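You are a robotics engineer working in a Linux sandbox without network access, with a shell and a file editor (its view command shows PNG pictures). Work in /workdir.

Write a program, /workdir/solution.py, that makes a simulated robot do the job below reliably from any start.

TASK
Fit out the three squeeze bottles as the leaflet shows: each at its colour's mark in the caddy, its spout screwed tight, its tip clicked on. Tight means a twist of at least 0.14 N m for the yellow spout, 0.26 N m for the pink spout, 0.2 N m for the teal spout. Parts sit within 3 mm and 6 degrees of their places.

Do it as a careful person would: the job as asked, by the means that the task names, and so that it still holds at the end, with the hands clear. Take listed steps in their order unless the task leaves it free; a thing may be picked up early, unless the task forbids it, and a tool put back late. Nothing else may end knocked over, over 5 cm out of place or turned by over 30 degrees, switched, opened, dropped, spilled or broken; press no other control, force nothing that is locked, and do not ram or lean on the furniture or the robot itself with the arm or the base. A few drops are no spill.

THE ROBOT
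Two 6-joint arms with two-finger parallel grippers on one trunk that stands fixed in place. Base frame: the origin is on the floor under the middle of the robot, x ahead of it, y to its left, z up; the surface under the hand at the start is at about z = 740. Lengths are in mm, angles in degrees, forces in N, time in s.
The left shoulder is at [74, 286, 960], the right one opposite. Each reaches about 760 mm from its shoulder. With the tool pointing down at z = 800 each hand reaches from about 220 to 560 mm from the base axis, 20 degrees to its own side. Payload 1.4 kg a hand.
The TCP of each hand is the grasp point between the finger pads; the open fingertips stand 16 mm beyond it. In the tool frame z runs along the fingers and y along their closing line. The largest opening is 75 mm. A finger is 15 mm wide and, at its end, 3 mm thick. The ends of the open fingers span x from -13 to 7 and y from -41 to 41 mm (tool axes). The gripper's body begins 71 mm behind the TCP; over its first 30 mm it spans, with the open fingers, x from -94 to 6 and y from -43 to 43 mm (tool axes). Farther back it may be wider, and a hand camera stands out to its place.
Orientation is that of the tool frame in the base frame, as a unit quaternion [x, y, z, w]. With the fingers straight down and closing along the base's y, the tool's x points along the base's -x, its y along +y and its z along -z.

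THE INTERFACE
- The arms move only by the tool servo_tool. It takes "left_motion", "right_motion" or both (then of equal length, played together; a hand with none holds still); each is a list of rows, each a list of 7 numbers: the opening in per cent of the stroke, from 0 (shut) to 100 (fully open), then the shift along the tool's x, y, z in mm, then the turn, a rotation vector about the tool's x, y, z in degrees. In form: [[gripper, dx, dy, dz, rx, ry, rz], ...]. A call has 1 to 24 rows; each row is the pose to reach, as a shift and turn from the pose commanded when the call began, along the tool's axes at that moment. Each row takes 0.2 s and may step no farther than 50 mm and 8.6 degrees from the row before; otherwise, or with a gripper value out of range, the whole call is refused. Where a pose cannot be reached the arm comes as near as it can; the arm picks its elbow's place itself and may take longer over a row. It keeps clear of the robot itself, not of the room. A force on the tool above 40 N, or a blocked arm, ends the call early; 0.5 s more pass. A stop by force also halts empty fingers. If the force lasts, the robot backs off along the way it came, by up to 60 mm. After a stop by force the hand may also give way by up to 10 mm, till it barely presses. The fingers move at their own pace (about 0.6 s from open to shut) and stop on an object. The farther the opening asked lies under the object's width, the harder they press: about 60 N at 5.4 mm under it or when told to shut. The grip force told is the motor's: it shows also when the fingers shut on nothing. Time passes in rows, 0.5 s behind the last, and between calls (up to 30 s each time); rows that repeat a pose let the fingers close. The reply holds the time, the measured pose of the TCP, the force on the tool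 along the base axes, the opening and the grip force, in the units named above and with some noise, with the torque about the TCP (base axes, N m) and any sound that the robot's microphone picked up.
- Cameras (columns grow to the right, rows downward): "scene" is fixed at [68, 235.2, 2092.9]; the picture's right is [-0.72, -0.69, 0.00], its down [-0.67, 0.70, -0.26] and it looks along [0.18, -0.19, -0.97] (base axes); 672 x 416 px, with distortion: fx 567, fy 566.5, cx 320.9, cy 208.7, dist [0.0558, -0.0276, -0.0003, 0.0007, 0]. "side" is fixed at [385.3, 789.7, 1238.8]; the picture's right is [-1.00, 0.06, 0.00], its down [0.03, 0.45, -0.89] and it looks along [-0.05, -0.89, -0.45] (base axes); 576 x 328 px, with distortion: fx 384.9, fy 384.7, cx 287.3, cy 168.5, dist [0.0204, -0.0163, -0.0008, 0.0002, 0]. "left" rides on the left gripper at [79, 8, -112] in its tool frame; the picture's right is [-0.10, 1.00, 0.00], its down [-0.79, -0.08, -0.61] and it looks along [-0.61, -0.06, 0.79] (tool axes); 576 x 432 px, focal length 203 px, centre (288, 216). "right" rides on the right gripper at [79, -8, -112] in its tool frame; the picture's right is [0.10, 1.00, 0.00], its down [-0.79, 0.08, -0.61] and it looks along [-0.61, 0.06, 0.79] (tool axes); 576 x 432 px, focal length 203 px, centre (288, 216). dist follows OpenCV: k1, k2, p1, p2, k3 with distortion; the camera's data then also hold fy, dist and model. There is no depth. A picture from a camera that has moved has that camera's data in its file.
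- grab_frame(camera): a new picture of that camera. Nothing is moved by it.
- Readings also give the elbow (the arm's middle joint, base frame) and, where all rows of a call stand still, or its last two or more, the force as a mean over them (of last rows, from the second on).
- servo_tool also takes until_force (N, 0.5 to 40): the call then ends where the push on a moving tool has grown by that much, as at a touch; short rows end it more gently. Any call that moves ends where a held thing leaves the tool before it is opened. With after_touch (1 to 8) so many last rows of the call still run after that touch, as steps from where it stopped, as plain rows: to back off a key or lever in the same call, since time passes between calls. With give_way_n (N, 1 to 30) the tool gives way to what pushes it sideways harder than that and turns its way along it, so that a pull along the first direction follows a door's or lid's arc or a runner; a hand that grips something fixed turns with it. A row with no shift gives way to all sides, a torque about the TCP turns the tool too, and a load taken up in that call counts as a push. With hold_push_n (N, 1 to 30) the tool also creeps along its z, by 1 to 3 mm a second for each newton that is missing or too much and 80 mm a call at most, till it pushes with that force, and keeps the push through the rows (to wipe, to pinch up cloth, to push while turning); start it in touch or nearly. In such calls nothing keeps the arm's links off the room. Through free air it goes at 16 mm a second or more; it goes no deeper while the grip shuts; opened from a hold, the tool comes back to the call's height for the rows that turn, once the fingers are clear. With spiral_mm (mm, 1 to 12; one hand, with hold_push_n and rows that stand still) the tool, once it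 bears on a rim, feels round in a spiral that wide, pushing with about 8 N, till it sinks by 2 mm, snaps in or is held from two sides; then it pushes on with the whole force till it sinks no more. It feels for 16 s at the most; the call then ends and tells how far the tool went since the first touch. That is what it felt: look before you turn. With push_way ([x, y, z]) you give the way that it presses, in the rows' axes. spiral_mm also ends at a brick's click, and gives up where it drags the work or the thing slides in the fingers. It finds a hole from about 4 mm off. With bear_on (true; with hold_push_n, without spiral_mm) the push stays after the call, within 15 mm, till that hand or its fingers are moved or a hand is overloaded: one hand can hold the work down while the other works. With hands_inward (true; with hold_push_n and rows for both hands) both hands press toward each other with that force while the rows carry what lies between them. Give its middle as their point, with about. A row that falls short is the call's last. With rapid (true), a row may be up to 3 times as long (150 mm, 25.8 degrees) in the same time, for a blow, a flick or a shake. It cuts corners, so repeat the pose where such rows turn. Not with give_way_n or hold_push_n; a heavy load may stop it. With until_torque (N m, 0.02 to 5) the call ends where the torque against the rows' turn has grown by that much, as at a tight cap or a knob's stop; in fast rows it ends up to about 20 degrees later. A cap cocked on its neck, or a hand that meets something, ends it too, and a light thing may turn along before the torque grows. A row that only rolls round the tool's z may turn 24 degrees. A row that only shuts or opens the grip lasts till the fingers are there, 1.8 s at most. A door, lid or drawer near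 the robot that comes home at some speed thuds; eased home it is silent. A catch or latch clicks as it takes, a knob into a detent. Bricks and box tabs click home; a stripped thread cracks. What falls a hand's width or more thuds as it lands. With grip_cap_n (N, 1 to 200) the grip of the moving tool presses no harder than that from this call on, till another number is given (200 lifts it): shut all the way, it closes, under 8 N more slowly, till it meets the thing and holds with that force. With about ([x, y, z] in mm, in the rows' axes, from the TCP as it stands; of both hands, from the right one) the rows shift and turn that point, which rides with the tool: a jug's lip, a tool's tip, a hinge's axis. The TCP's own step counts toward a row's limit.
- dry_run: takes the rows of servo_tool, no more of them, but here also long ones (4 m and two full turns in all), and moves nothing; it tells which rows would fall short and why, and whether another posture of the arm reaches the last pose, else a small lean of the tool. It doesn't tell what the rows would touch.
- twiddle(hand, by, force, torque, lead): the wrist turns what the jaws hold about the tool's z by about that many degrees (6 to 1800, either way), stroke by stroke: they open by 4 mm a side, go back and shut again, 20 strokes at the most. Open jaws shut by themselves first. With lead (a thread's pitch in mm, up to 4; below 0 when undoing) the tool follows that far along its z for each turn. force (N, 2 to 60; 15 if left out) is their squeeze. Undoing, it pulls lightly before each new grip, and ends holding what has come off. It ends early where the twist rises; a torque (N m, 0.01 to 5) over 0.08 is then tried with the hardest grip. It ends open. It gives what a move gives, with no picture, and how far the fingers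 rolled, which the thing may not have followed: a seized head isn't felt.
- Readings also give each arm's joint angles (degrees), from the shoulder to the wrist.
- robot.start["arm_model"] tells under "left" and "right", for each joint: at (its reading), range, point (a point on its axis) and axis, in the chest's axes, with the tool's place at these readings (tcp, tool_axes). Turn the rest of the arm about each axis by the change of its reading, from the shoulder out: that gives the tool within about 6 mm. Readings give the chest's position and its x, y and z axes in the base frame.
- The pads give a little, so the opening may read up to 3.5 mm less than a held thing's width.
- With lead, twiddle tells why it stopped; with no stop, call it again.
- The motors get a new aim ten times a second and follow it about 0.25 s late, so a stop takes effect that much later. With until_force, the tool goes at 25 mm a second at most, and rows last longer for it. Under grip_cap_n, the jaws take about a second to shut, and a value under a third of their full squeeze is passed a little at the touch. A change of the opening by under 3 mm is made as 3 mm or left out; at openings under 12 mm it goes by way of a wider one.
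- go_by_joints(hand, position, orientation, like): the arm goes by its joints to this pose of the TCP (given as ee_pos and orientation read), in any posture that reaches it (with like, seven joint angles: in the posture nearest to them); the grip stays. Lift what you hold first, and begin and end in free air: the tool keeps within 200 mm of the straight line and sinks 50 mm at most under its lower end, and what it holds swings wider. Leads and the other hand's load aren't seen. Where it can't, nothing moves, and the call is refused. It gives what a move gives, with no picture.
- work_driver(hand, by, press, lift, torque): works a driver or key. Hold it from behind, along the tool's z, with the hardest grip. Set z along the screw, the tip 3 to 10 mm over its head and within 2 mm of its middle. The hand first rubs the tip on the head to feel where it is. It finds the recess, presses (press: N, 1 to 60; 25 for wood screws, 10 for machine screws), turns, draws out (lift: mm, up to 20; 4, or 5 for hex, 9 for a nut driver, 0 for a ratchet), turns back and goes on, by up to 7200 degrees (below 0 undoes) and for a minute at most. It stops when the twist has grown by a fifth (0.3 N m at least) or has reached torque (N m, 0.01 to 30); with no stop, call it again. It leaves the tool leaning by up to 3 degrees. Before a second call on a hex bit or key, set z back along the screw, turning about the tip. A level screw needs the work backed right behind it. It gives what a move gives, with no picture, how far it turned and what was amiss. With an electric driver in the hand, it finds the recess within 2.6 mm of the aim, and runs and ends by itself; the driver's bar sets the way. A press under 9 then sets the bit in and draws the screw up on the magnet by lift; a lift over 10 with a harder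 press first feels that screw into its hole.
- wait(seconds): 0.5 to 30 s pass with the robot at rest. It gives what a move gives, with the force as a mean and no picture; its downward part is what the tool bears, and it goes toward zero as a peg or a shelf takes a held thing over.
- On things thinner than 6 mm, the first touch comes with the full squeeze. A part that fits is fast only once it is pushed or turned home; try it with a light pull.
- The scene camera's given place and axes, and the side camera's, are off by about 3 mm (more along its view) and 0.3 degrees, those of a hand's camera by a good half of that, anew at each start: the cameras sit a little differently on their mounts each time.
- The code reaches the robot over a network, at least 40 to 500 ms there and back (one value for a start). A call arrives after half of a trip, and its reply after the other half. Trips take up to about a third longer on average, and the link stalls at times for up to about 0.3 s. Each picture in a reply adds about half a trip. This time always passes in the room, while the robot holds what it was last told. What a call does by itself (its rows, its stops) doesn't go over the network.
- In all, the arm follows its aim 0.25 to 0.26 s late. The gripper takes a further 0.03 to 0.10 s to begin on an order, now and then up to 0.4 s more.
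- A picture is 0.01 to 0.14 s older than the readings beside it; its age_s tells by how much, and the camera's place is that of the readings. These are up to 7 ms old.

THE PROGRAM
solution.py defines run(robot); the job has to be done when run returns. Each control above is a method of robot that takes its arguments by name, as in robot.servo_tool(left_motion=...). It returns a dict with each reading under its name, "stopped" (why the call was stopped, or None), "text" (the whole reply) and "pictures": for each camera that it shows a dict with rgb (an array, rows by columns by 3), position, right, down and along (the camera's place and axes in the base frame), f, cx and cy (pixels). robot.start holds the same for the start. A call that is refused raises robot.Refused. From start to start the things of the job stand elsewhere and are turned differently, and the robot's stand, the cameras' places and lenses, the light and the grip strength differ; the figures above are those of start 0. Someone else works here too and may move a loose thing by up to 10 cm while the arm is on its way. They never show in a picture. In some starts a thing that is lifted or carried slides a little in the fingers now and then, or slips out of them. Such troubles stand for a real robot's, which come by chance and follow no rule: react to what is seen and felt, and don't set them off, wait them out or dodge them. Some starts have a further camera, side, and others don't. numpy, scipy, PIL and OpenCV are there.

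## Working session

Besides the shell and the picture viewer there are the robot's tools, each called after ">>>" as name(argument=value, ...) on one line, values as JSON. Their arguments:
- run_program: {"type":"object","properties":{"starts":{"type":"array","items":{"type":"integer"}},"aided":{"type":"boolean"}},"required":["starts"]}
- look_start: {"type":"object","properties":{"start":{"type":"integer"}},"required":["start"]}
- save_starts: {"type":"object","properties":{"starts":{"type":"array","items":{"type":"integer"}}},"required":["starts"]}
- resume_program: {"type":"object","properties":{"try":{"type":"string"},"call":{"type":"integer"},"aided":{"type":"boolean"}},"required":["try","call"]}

Start 0 reads:
time_s: 0.0
left_ee_pos: [267.8, 56.4, 977.3]
left_orientation: [0.004, 1.0, -0.002, 0.007]
left_wrist_force: [-0.3, -0.2, 0.4]
left_ft_torque: [-0.01, -0.01, 0.01]
left_gripper_width: 75.0
left_gripper_force: 0.1
left_joint angles: [44.3, 16.7, 0.0, 85.8, 76.8, 90.4, 43.8]
left_elbow: [129.0, 233.0, 1213.0]
right_ee_pos: [328.3, -216.9, 975.7]
right_orientation: [-0.002, 1.0, 0.006, 0.0]
right_wrist_force: [-0.2, -0.4, -0.1]
right_ft_torque: [0.0, -0.01, -0.03]
right_gripper_width: 75.0
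right_gripper_force: 0.0
right_joint angles: [14.5, 11.0, 0.0, 93.5, 75.4, 89.3, 14.3]
right_elbow: [128.3, -282.0, 1219.1]
chest position: [0.2, -0.0, 960.1]
chest axes: [[1.0, 0.0, 0.0], [0.0, 1.0, 0.0], [0.0, 0.0, 1.0]]
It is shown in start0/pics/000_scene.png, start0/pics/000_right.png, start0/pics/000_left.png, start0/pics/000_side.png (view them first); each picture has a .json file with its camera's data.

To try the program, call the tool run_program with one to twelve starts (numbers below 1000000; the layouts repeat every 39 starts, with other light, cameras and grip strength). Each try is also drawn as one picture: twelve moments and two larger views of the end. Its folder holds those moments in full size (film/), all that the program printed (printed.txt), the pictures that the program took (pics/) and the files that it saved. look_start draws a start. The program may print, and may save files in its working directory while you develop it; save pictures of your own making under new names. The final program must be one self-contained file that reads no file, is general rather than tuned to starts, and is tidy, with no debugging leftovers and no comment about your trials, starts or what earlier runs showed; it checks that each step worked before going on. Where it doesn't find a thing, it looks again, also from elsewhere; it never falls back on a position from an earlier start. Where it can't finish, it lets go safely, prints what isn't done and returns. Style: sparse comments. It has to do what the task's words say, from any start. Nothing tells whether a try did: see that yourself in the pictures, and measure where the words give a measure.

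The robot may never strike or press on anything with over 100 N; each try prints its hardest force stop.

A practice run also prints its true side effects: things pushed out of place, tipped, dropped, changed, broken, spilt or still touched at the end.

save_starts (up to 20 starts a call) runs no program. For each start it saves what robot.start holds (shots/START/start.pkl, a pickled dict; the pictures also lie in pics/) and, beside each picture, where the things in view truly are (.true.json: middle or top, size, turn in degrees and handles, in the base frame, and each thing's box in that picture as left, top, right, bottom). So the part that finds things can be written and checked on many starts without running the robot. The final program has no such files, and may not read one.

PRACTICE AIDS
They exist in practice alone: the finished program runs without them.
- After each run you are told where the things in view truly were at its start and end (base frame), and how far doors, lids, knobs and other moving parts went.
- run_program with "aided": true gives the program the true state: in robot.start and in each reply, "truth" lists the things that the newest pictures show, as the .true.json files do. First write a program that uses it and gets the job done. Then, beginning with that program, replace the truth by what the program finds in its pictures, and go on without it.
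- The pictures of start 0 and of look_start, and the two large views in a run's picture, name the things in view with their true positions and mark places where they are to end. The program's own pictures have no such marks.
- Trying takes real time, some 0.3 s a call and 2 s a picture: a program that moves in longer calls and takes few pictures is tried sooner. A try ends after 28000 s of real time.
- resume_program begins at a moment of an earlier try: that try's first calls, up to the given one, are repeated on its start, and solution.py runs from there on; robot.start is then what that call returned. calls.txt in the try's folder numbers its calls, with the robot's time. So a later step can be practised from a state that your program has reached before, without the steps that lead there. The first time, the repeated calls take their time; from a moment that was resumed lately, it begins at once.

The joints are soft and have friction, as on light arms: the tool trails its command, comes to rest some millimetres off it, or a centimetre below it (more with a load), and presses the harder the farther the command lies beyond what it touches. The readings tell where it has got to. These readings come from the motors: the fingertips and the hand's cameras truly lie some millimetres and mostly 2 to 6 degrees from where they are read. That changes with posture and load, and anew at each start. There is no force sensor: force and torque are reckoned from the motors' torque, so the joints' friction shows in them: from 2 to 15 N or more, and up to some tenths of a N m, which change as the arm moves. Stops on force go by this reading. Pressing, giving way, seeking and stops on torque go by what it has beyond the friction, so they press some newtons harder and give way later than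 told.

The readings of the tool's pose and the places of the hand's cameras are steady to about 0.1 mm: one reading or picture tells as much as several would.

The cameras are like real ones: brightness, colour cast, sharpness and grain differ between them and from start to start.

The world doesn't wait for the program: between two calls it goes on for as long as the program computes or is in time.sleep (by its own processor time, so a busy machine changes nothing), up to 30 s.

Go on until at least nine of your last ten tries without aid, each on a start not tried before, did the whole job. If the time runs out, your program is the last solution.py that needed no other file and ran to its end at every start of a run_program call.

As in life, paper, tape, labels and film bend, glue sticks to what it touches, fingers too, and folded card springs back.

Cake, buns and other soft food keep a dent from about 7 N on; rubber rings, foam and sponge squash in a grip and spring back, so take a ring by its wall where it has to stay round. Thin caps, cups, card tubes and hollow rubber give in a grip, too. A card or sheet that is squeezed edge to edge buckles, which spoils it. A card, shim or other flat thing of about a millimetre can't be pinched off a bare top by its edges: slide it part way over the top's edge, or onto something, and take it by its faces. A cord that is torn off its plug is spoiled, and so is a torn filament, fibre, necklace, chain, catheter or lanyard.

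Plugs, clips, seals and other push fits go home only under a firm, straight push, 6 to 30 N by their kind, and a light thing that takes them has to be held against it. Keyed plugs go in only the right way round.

```bash
cd /workdir; ls -laR . | head -50; cat start0/pics/*.json; nproc; free -g; python3 -c "import cv2, scipy, numpy, sys; print(cv2.__version__, scipy.__version__, numpy.__version__, sys.version)"; pip list 2>/dev/null
```

```text
.:
total 16
drwxr-xr-x  4 agent agent 4096 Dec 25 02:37 .
drwxr-xr-x 22 root  root  4096 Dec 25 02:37 ..
drwxr-xr-x  2 agent agent 4096 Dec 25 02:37 pics
drwxr-xr-x  3 agent agent 4096 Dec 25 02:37 start0

./pics:
total 8
drwxr-xr-x 2 agent agent 4096 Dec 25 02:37 .
drwxr-xr-x 4 agent agent 4096 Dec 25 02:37 ..

./start0:
total 12
drwxr-xr-x 3 agent agent 4096 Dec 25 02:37 .
drwxr-xr-x 4 agent agent 4096 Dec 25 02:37 ..
drwxr-xr-x 2 agent agent 4096 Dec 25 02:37 pics

./start0/pics:
total 1376
drwxr-xr-x 2 agent agent   4096 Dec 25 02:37 .
drwxr-xr-x 3 agent agent   4096 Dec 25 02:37 ..
-rw-r--r-- 1 agent agent    196 Jan  1  1970 000_left.json
-rw-r--r-- 1 agent agent 312307 Jan  1  1970 000_left.png
-rw-r--r-- 1 agent agent    196 Jan  1  1970 000_right.json
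-rw-r--r-- 1 agent agent 350152 Jan  1  1970 000_right.png
-rw-r--r-- 1 agent agent    274 Jan  1  1970 000_scene.json
-rw-r--r-- 1 agent agent 410914 Jan  1  1970 000_scene.png
-rw-r--r-- 1 agent agent    273 Jan  1  1970 000_side.json
-rw-r--r-- 1 agent agent 301455 Jan  1  1970 000_side.png
{"position": [186.7, 64.5, 1088.7], "right": [0.1073, 0.9942, -0.0014], "down": [0.776, -0.0829, 0.6252], "along": [0.6215, -0.0682, -0.7805], "f": 203.4, "cx": 288.0, "cy": 216.0, "age_s": 0.029}{"position": [250.9, -226.8, 1088.4], "right": [-0.1005, 0.9949, 0.0119], "down": [0.7849, 0.072, 0.6153], "along": [0.6113, 0.0712, -0.7882], "f": 203.4, "cx": 288.0, "cy": 216.0, "age_s": 0.027}{"position": [68.0, 235.2, 2092.9], "right": [-0.7198, -0.6942, 0.0], "down": [-0.6707, 0.6954, -0.2578], "along": [0.179, -0.1856, -0.9662], "f": 567.0, "cx": 320.9, "cy": 208.7, "fy": 566.5, "dist": [0.0558, -0.0276, -0.0003, 0.0007, 0], "model": "radial", "age_s": 0.054}{"position": [385.3, 789.7, 1238.8], "right": [-0.9983, 0.0578, 0.0], "down": [0.0262, 0.4532, -0.891], "along": [-0.0515, -0.8895, -0.454], "f": 384.9, "cx": 287.3, "cy": 168.5, "fy": 384.7, "dist": [0.0204, -0.0163, -0.0008, 0.0002, 0], "model": "radial", "age_s": 0.029}2
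               total        used        free      shared  buff/cache   available
Mem:               3           0           3           0           0           3
Swap:              0           0           0
4.12.0 1.16.1 2.3.5 3.13.15 (main, Aug  5 2026, 12:25:43) [GCC 15.3.0]
```

View /workdir/start0/pics/000_scene.png

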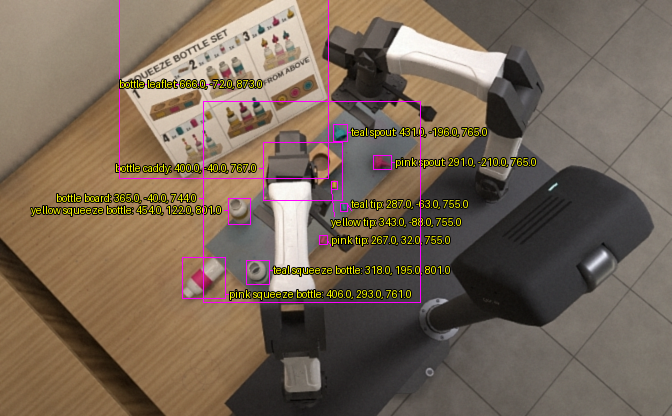

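View /workdir/start0/pics/000_right.png

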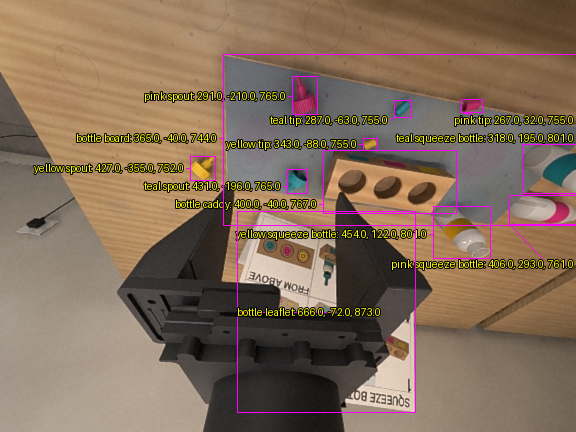

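View /workdir/start0/pics/000_left.png

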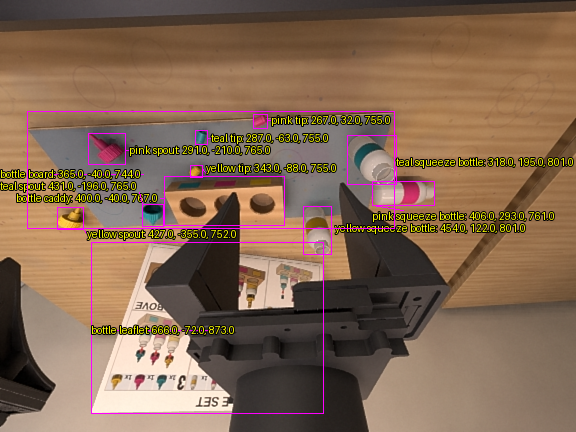

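View /workdir/start0/pics/000_side.png

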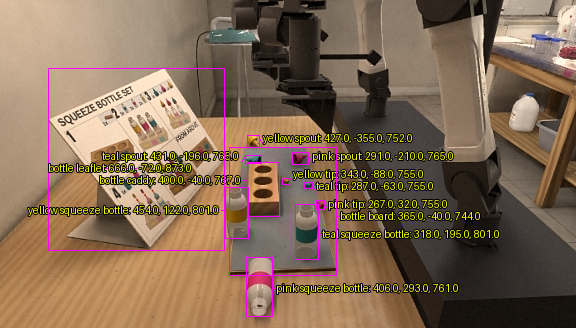

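>>> save_starts(starts=[0,1,2,3,4,5,6,7,8,9,10,11,12,13,14,15,16,17,18,19])

```text
shots/0: start.pkl, pics/000_scene.true.json, pics/000_right.true.json, pics/000_left.true.json, pics/000_side.true.json
shots/1: start.pkl, pics/000_scene.true.json, pics/000_right.true.json, pics/000_left.true.json, pics/000_side.true.json
shots/2: start.pkl, pics/000_scene.true.json, pics/000_right.true.json, pics/000_left.true.json, pics/000_side.true.json
shots/3: start.pkl, pics/000_scene.true.json, pics/000_right.true.json, pics/000_left.true.json, pics/000_side.true.json
shots/4: start.pkl, pics/000_scene.true.json, pics/000_right.true.json, pics/000_left.true.json, pics/000_side.true.json
shots/5: start.pkl, pics/000_scene.true.json, pics/000_right.true.json, pics/000_left.true.json, pics/000_side.true.json
shots/6: start.pkl, pics/000_scene.true.json, pics/000_right.true.json, pics/000_left.true.json, pics/000_side.true.json
shots/7: start.pkl, pics/000_scene.true.json, pics/000_right.true.json, pics/000_left.true.json, pics/000_side.true.json
shots/8: start.pkl, pics/000_scene.true.json, pics/000_right.true.json, pics/000_left.true.json, pics/000_side.true.json
shots/9: start.pkl, pics/000_scene.true.json, pics/000_right.true.json, pics/000_left.true.json, pics/000_side.true.json
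shots/10: start.pkl, pics/000_scene.true.json, pics/000_right.true.json, pics/000_left.true.json, pics/000_side.true.json
shots/11: start.pkl, pics/000_scene.true.json, pics/000_right.true.json, pics/000_left.true.json, pics/000_side.true.json
shots/12: start.pkl, pics/000_scene.true.json, pics/000_right.true.json, pics/000_left.true.json, pics/000_side.true.json
shots/13: start.pkl, pics/000_scene.true.json, pics/000_right.true.json, pics/000_left.true.json, pics/000_side.true.json
shots/14: start.pkl, pics/000_scene.true.json, pics/000_right.true.json, pics/000_left.true.json, pics/000_side.true.json
shots/15: start.pkl, pics/000_scene.true.json, pics/000_right.true.json, pics/000_left.true.json, pics/000_side.true.json
shots/16: start.pkl, pics/000_scene.true.json, pics/000_right.true.json, pics/000_left.true.json, pics/000_side.true.json
shots/17: start.pkl, pics/000_scene.true.json, pics/000_right.true.json, pics/000_left.true.json, pics/000_side.true.json
shots/18: start.pkl, pics/000_scene.true.json, pics/000_right.true.json, pics/000_left.true.json, pics/000_side.true.json
shots/19: start.pkl, pics/000_scene.true.json, pics/000_right.true.json, pics/000_left.true.json, pics/000_side.true.json
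```

```bash
cd /workdir; ls shots/0 shots/0/pics; cat shots/0/pics/000_scene.true.json; python3 -c "
import pickle
d=pickle.load(open('shots/0/start.pkl','rb'))
for k,v in d.items():
    if k=='pictures':
        for c,p in v.items(): print(c,{a:(b if a!='rgb' else b.shape) for a,b in p.items()})
    else: print(k,repr(v))
"
```

```text
shots/0:
pics
start.pkl

shots/0/pics:
000_left.json
000_left.png
000_left.true.json
000_right.json
000_right.png
000_right.true.json
000_scene.json
000_scene.png
000_scene.true.json
000_side.json
000_side.png
000_side.true.json
{"time_s": 0.0, "things": [{"name": "bottle caddy", "centre": [400.0, -40.0, 767.0], "size": [200.0, 72.0, 36.0], "yaw": -90.0, "tilt": 0, "foot_top_z": [749.0, 785.0], "box": [263, 142, 342, 200]}, {"name": "yellow squeeze bottle", "centre": [454.0, 122.0, 801.0], "size": [43.0, 43.0, 105.0], "yaw": -151.0, "tilt": 0, "foot_top_z": [749.0, 854.0], "box": [228, 198, 250, 224]}, {"name": "pink squeeze bottle", "centre": [406.0, 293.0, 761.0], "size": [43.0, 43.0, 105.0], "yaw": 179.0, "tilt": 90, "foot_top_z": [736.0, 786.0], "box": [182, 257, 225, 298]}, {"name": "teal squeeze bottle", "centre": [318.0, 195.0, 801.0], "size": [43.0, 43.0, 105.0], "yaw": -54.0, "tilt": 0, "foot_top_z": [749.0, 854.0], "box": [246, 260, 269, 284]}, {"name": "yellow spout", "centre": [427.0, -355.0, 752.0], "size": [32.0, 32.0, 42.0], "yaw": -172.0, "tilt": 118, "foot_top_z": [723.0, 781.0]}, {"name": "yellow tip", "centre": [343.0, -88.0, 755.0], "size": [13.0, 13.0, 19.0], "yaw": 38.0, "tilt": 90, "foot_top_z": [748.0, 763.0], "box": [331, 181, 337, 189]}, {"name": "pink spout", "centre": [291.0, -210.0, 765.0], "size": [32.0, 32.0, 42.0], "yaw": -63.0, "tilt": 90, "foot_top_z": [747.0, 783.0], "box": [373, 155, 391, 169]}, {"name":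 "pink tip", "centre": [267.0, 32.0, 755.0], "size": [13.0, 13.0, 19.0], "yaw": 21.0, "tilt": 90, "foot_top_z": [748.0, 763.0], "box": [319, 235, 327, 244]}, {"name": "teal spout", "centre": [431.0, -196.0, 765.0], "size": [32.0, 32.0, 42.0], "yaw": 67.0, "tilt": 90, "foot_top_z": [747.0, 783.0], "box": [333, 124, 347, 141]}, {"name": "teal tip", "centre": [287.0, -63.0, 755.0], "size": [13.0, 13.0, 19.0], "yaw": 59.0, "tilt": 90, "foot_top_z": [748.0, 763.0], "box": [340, 203, 347, 211]}, {"name": "bottle board", "centre": [365.0, -40.0, 744.0], "size": [560.0, 200.0, 9.0], "yaw": -90.0, "tilt": 0, "foot_top_z": [740.0, 749.0], "box": [203, 101, 420, 302]}, {"name": "bottle leaflet", "centre": [666.0, -72.0, 873.0], "size": [420.0, 193.0, 265.0], "yaw": -105.0, "tilt": 0, "foot_top_z": [740.0, 1005.0], "box": [119, -8, 328, 178]}]}stopped None
text 'time_s: 0.0\nleft_ee_pos: [267.8, 56.4, 977.3]\nleft_orientation: [0.004, 1.0, -0.002, 0.007]\nleft_wrist_force: [-0.3, -0.2, 0.4]\nleft_ft_torque: [-0.01, -0.01, 0.01]\nleft_gripper_width: 75.0\nleft_gripper_force: 0.1\nleft_joint angles: [44.3, 16.7, 0.0, 85.8, 76.8, 90.4, 43.8]\nleft_elbow: [129.0, 233.0, 1213.0]\nright_ee_pos: [328.3, -216.9, 975.7]\nright_orientation: [-0.002, 1.0, 0.006, 0.0]\nright_wrist_force: [-0.2, -0.4, -0.1]\nright_ft_torque: [0.0, -0.01, -0.03]\nright_gripper_width: 75.0\nright_gripper_force: 0.0\nright_joint angles: [14.5, 11.0, 0.0, 93.5, 75.4, 89.3, 14.3]\nright_elbow: [128.3, -282.0, 1219.1]\nchest position: [0.2, -0.0, 960.1]\nchest axes: [[1.0, 0.0, 0.0], [0.0, 1.0, 0.0], [0.0, 0.0, 1.0]]'
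time_s 0.0
left_ee_pos [267.8, 56.4, 977.3]
left_orientation [0.004, 1.0, -0.002, 0.007]
left_wrist_force [-0.3, -0.2, 0.4]
left_ft_torque [-0.01, -0.01, 0.01]
left_gripper_width 75.0
left_gripper_force 0.1
left_joint angles [44.3, 16.7, 0.0, 85.8, 76.8, 90.4, 43.8]
left_elbow [129.0, 233.0, 1213.0]
right_ee_pos [328.3, -216.9, 975.7]
right_orientation [-0.002, 1.0, 0.006, 0.0]
right_wrist_force [-0.2, -0.4, -0.1]
right_ft_torque [0.0, -0.01, -0.03]
right_gripper_width 75.0
right_gripper_force 0.0
right_joint angles [14.5, 11.0, 0.0, 93.5, 75.4, 89.3, 14.3]
right_elbow [128.3, -282.0, 1219.1]
chest position [0.2, -0.0, 960.1]
chest axes [[1.0, 0.0, 0.0], [0.0, 1.0, 0.0], [0.0, 0.0, 1.0]]
scene {'position': array([  68. ,  235.2, 2092.9]), 'right': array([-0.7198, -0.6942,  0.    ]), 'down': array([-0.6707,  0.6954, -0.2578]), 'along': array([ 0.179 , -0.1856, -0.9662]), 'f': 567.0, 'cx': 320.9, 'cy': 208.7, 'fy': 566.5, 'dist': array([ 0.0558, -0.0276, -0.0003,  0.0007,  0.    ]), 'model': 'radial', 'age_s': 0.054, 'rgb': (416, 672, 3)}
right {'position': array([ 250.9, -226.8, 1088.4]), 'right': array([-0.1005,  0.9949,  0.0119]), 'down': array([0.7849, 0.072 , 0.6153]), 'along': array([ 0.6113,  0.0712, -0.7882]), 'f': 203.4, 'cx': 288.0, 'cy': 216.0, 'age_s': 0.027, 'rgb': (432, 576, 3)}
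left {'position': array([ 186.7,   64.5, 1088.7]), 'right': array([ 0.1073,  0.9942, -0.0014]), 'down': array([ 0.776 , -0.0829,  0.6252]), 'along': array([ 0.6215, -0.0682, -0.7805]), 'f': 203.4, 'cx': 288.0, 'cy': 216.0, 'age_s': 0.029, 'rgb': (432, 576, 3)}
side {'position': array([ 385.3,  789.7, 1238.8]), 'right': array([-0.9983,  0.0578,  0.    ]), 'down': array([ 0.0262,  0.4532, -0.891 ]), 'along': array([-0.0515, -0.8895, -0.454 ]), 'f': 384.9, 'cx': 287.3, 'cy': 168.5, 'fy': 384.7, 'dist': array([ 0.0204, -0.0163, -0.0008,  0.0002,  0.    ]), 'model': 'radial', 'age_s': 0.029, 'rgb': (328, 576, 3)}
arm_model {'left': {'at': [44.32, 16.7, 0.0, 85.83, 76.8, 90.43, 43.8], 'range': [[-148.0, 173.0], [-88.0, 118.0], [0.0, 0.0], [2.0, 175.0], [-88.0, 88.0], [2.0, 178.0], [-118.0, 118.0]], 'point': [[60.0, 300.0, -40.9], [74.3, 286.0, 0.0], [74.3, 286.0, 0.0], [128.6, 233.0, 252.9], [309.0, 56.8, 258.3], [337.9, 28.6, 184.7], [310.1, 56.1, 149.0]], 'axis': [[0.0, 0.0, -1.0], [0.6987, 0.7154, 0.0], [0.0, 0.0, 0.0], [0.6987, 0.7154, 0.0], [0.6987, 0.7154, 0.0], [0.7154, -0.6986, 0.0116], [-0.0135, 0.0028, 0.9999]], 'slides': [False, False, False, False, False, False, False], 'tcp': [267.9, 56.2, 17.4], 'tool_axes': [[-0.9999, 0.009, -0.0135], [0.009, 1.0, -0.0027], [0.0135, -0.0028, -0.9999]]}, 'right': {'at': [14.54, 11.0, 0.0, 93.47, 75.36, 89.3, 14.34], 'range': [[-148.0, 173.0], [-88.0, 118.0], [0.0, 0.0], [2.0, 175.0], [-88.0, 88.0], [2.0, 178.0], [-118.0, 118.0]], 'point': [[60.0, -300.0, -40.9], [79.4, -295.0, 0.0], [79.4, -295.0, 0.0], [128.1, -282.3, 259.1], [372.3, -219.0, 256.0], [410.7, -209.0, 182.2], [372.5, -218.5, 146.7]], 'axis': [[0.0, 0.0, 1.0], [-0.2511, 0.968, 0.0], [0.0, 0.0, 0.0], [-0.2511, 0.968, 0.0], [-0.2511, 0.968, 0.0], [-0.968, -0.2511, -0.003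], [-0.0002, 0.0125, -0.9999]], 'slides': [False, False, False, False, False, False, False], 'tcp': [328.4, -217.0, 15.8], 'tool_axes': [[-1.0, -0.0035, 0.0001], [-0.0035, 0.9999, 0.0125], [-0.0002, 0.0125, -0.9999]]}}
```

>>> save_starts(starts=[20,21,22,23,24,25,26,27,28,29,30,31,32,33,34,35,36,37,38,39])

```text
shots/20: start.pkl, pics/000_scene.true.json, pics/000_right.true.json, pics/000_left.true.json, pics/000_side.true.json
shots/21: start.pkl, pics/000_scene.true.json, pics/000_right.true.json, pics/000_left.true.json, pics/000_side.true.json
shots/22: start.pkl, pics/000_scene.true.json, pics/000_right.true.json, pics/000_left.true.json, pics/000_side.true.json
shots/23: start.pkl, pics/000_scene.true.json, pics/000_right.true.json, pics/000_left.true.json, pics/000_side.true.json
shots/24: start.pkl, pics/000_scene.true.json, pics/000_right.true.json, pics/000_left.true.json, pics/000_side.true.json
shots/25: start.pkl, pics/000_scene.true.json, pics/000_right.true.json, pics/000_left.true.json, pics/000_side.true.json
shots/26: start.pkl, pics/000_scene.true.json, pics/000_right.true.json, pics/000_left.true.json, pics/000_side.true.json
shots/27: start.pkl, pics/000_scene.true.json, pics/000_right.true.json, pics/000_left.true.json, pics/000_side.true.json
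shots/28: start.pkl, pics/000_scene.true.json, pics/000_right.true.json, pics/000_left.true.json, pics/000_side.true.json
shots/29: start.pkl, pics/000_scene.true.json, pics/000_right.true.json, pics/000_left.true.json, pics/000_side.true.json
shots/30: start.pkl, pics/000_scene.true.json, pics/000_right.true.json, pics/000_left.true.json, pics/000_side.true.json
shots/31: start.pkl, pics/000_scene.true.json, pics/000_right.true.json, pics/000_left.true.json, pics/000_side.true.json
shots/32: start.pkl, pics/000_scene.true.json, pics/000_right.true.json, pics/000_left.true.json, pics/000_side.true.json
shots/33: start.pkl, pics/000_scene.true.json, pics/000_right.true.json, pics/000_left.true.json, pics/000_side.true.json
shots/34: start.pkl, pics/000_scene.true.json, pics/000_right.true.json, pics/000_left.true.json, pics/000_side.true.json
shots/35: start.pkl, pics/000_scene.true.json, pics/000_right.true.json, pics/000_left.true.json, pics/000_side.true.json
shots/36: start.pkl, pics/000_scene.true.json, pics/000_right.true.json, pics/000_left.true.json, pics/000_side.true.json
shots/37: start.pkl, pics/000_scene.true.json, pics/000_right.true.json, pics/000_left.true.json, pics/000_side.true.json
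shots/38: start.pkl, pics/000_scene.true.json, pics/000_right.true.json, pics/000_left.true.json, pics/000_side.true.json
shots/39: start.pkl, pics/000_scene.true.json, pics/000_right.true.json, pics/000_left.true.json, pics/000_side.true.json
```

```bash
cd /workdir; python3 -c "
import pickle,cv2,numpy as np
d=pickle.load(open('shots/0/start.pkl','rb'))
im=d['pictures']['scene']['rgb'][:,:,::-1]
cv2.imwrite('v1.png',cv2.resize(im[0:200,110:360],None,fx=5,fy=5,interpolation=cv2.INTER_CUBIC))
im=d['pictures']['side']['rgb'][:,:,::-1]
cv2.imwrite('v2.png',cv2.resize(im[50:328,30:360],None,fx=4,fy=4,interpolation=cv2.INTER_CUBIC))
im=d['pictures']['left']['rgb'][:,:,::-1]
cv2.imwrite('v3.png',cv2.resize(im[80:280,20:460],None,fx=3.5,fy=3.5,interpolation=cv2.INTER_CUBIC))
"
```

```text
(no output)
```

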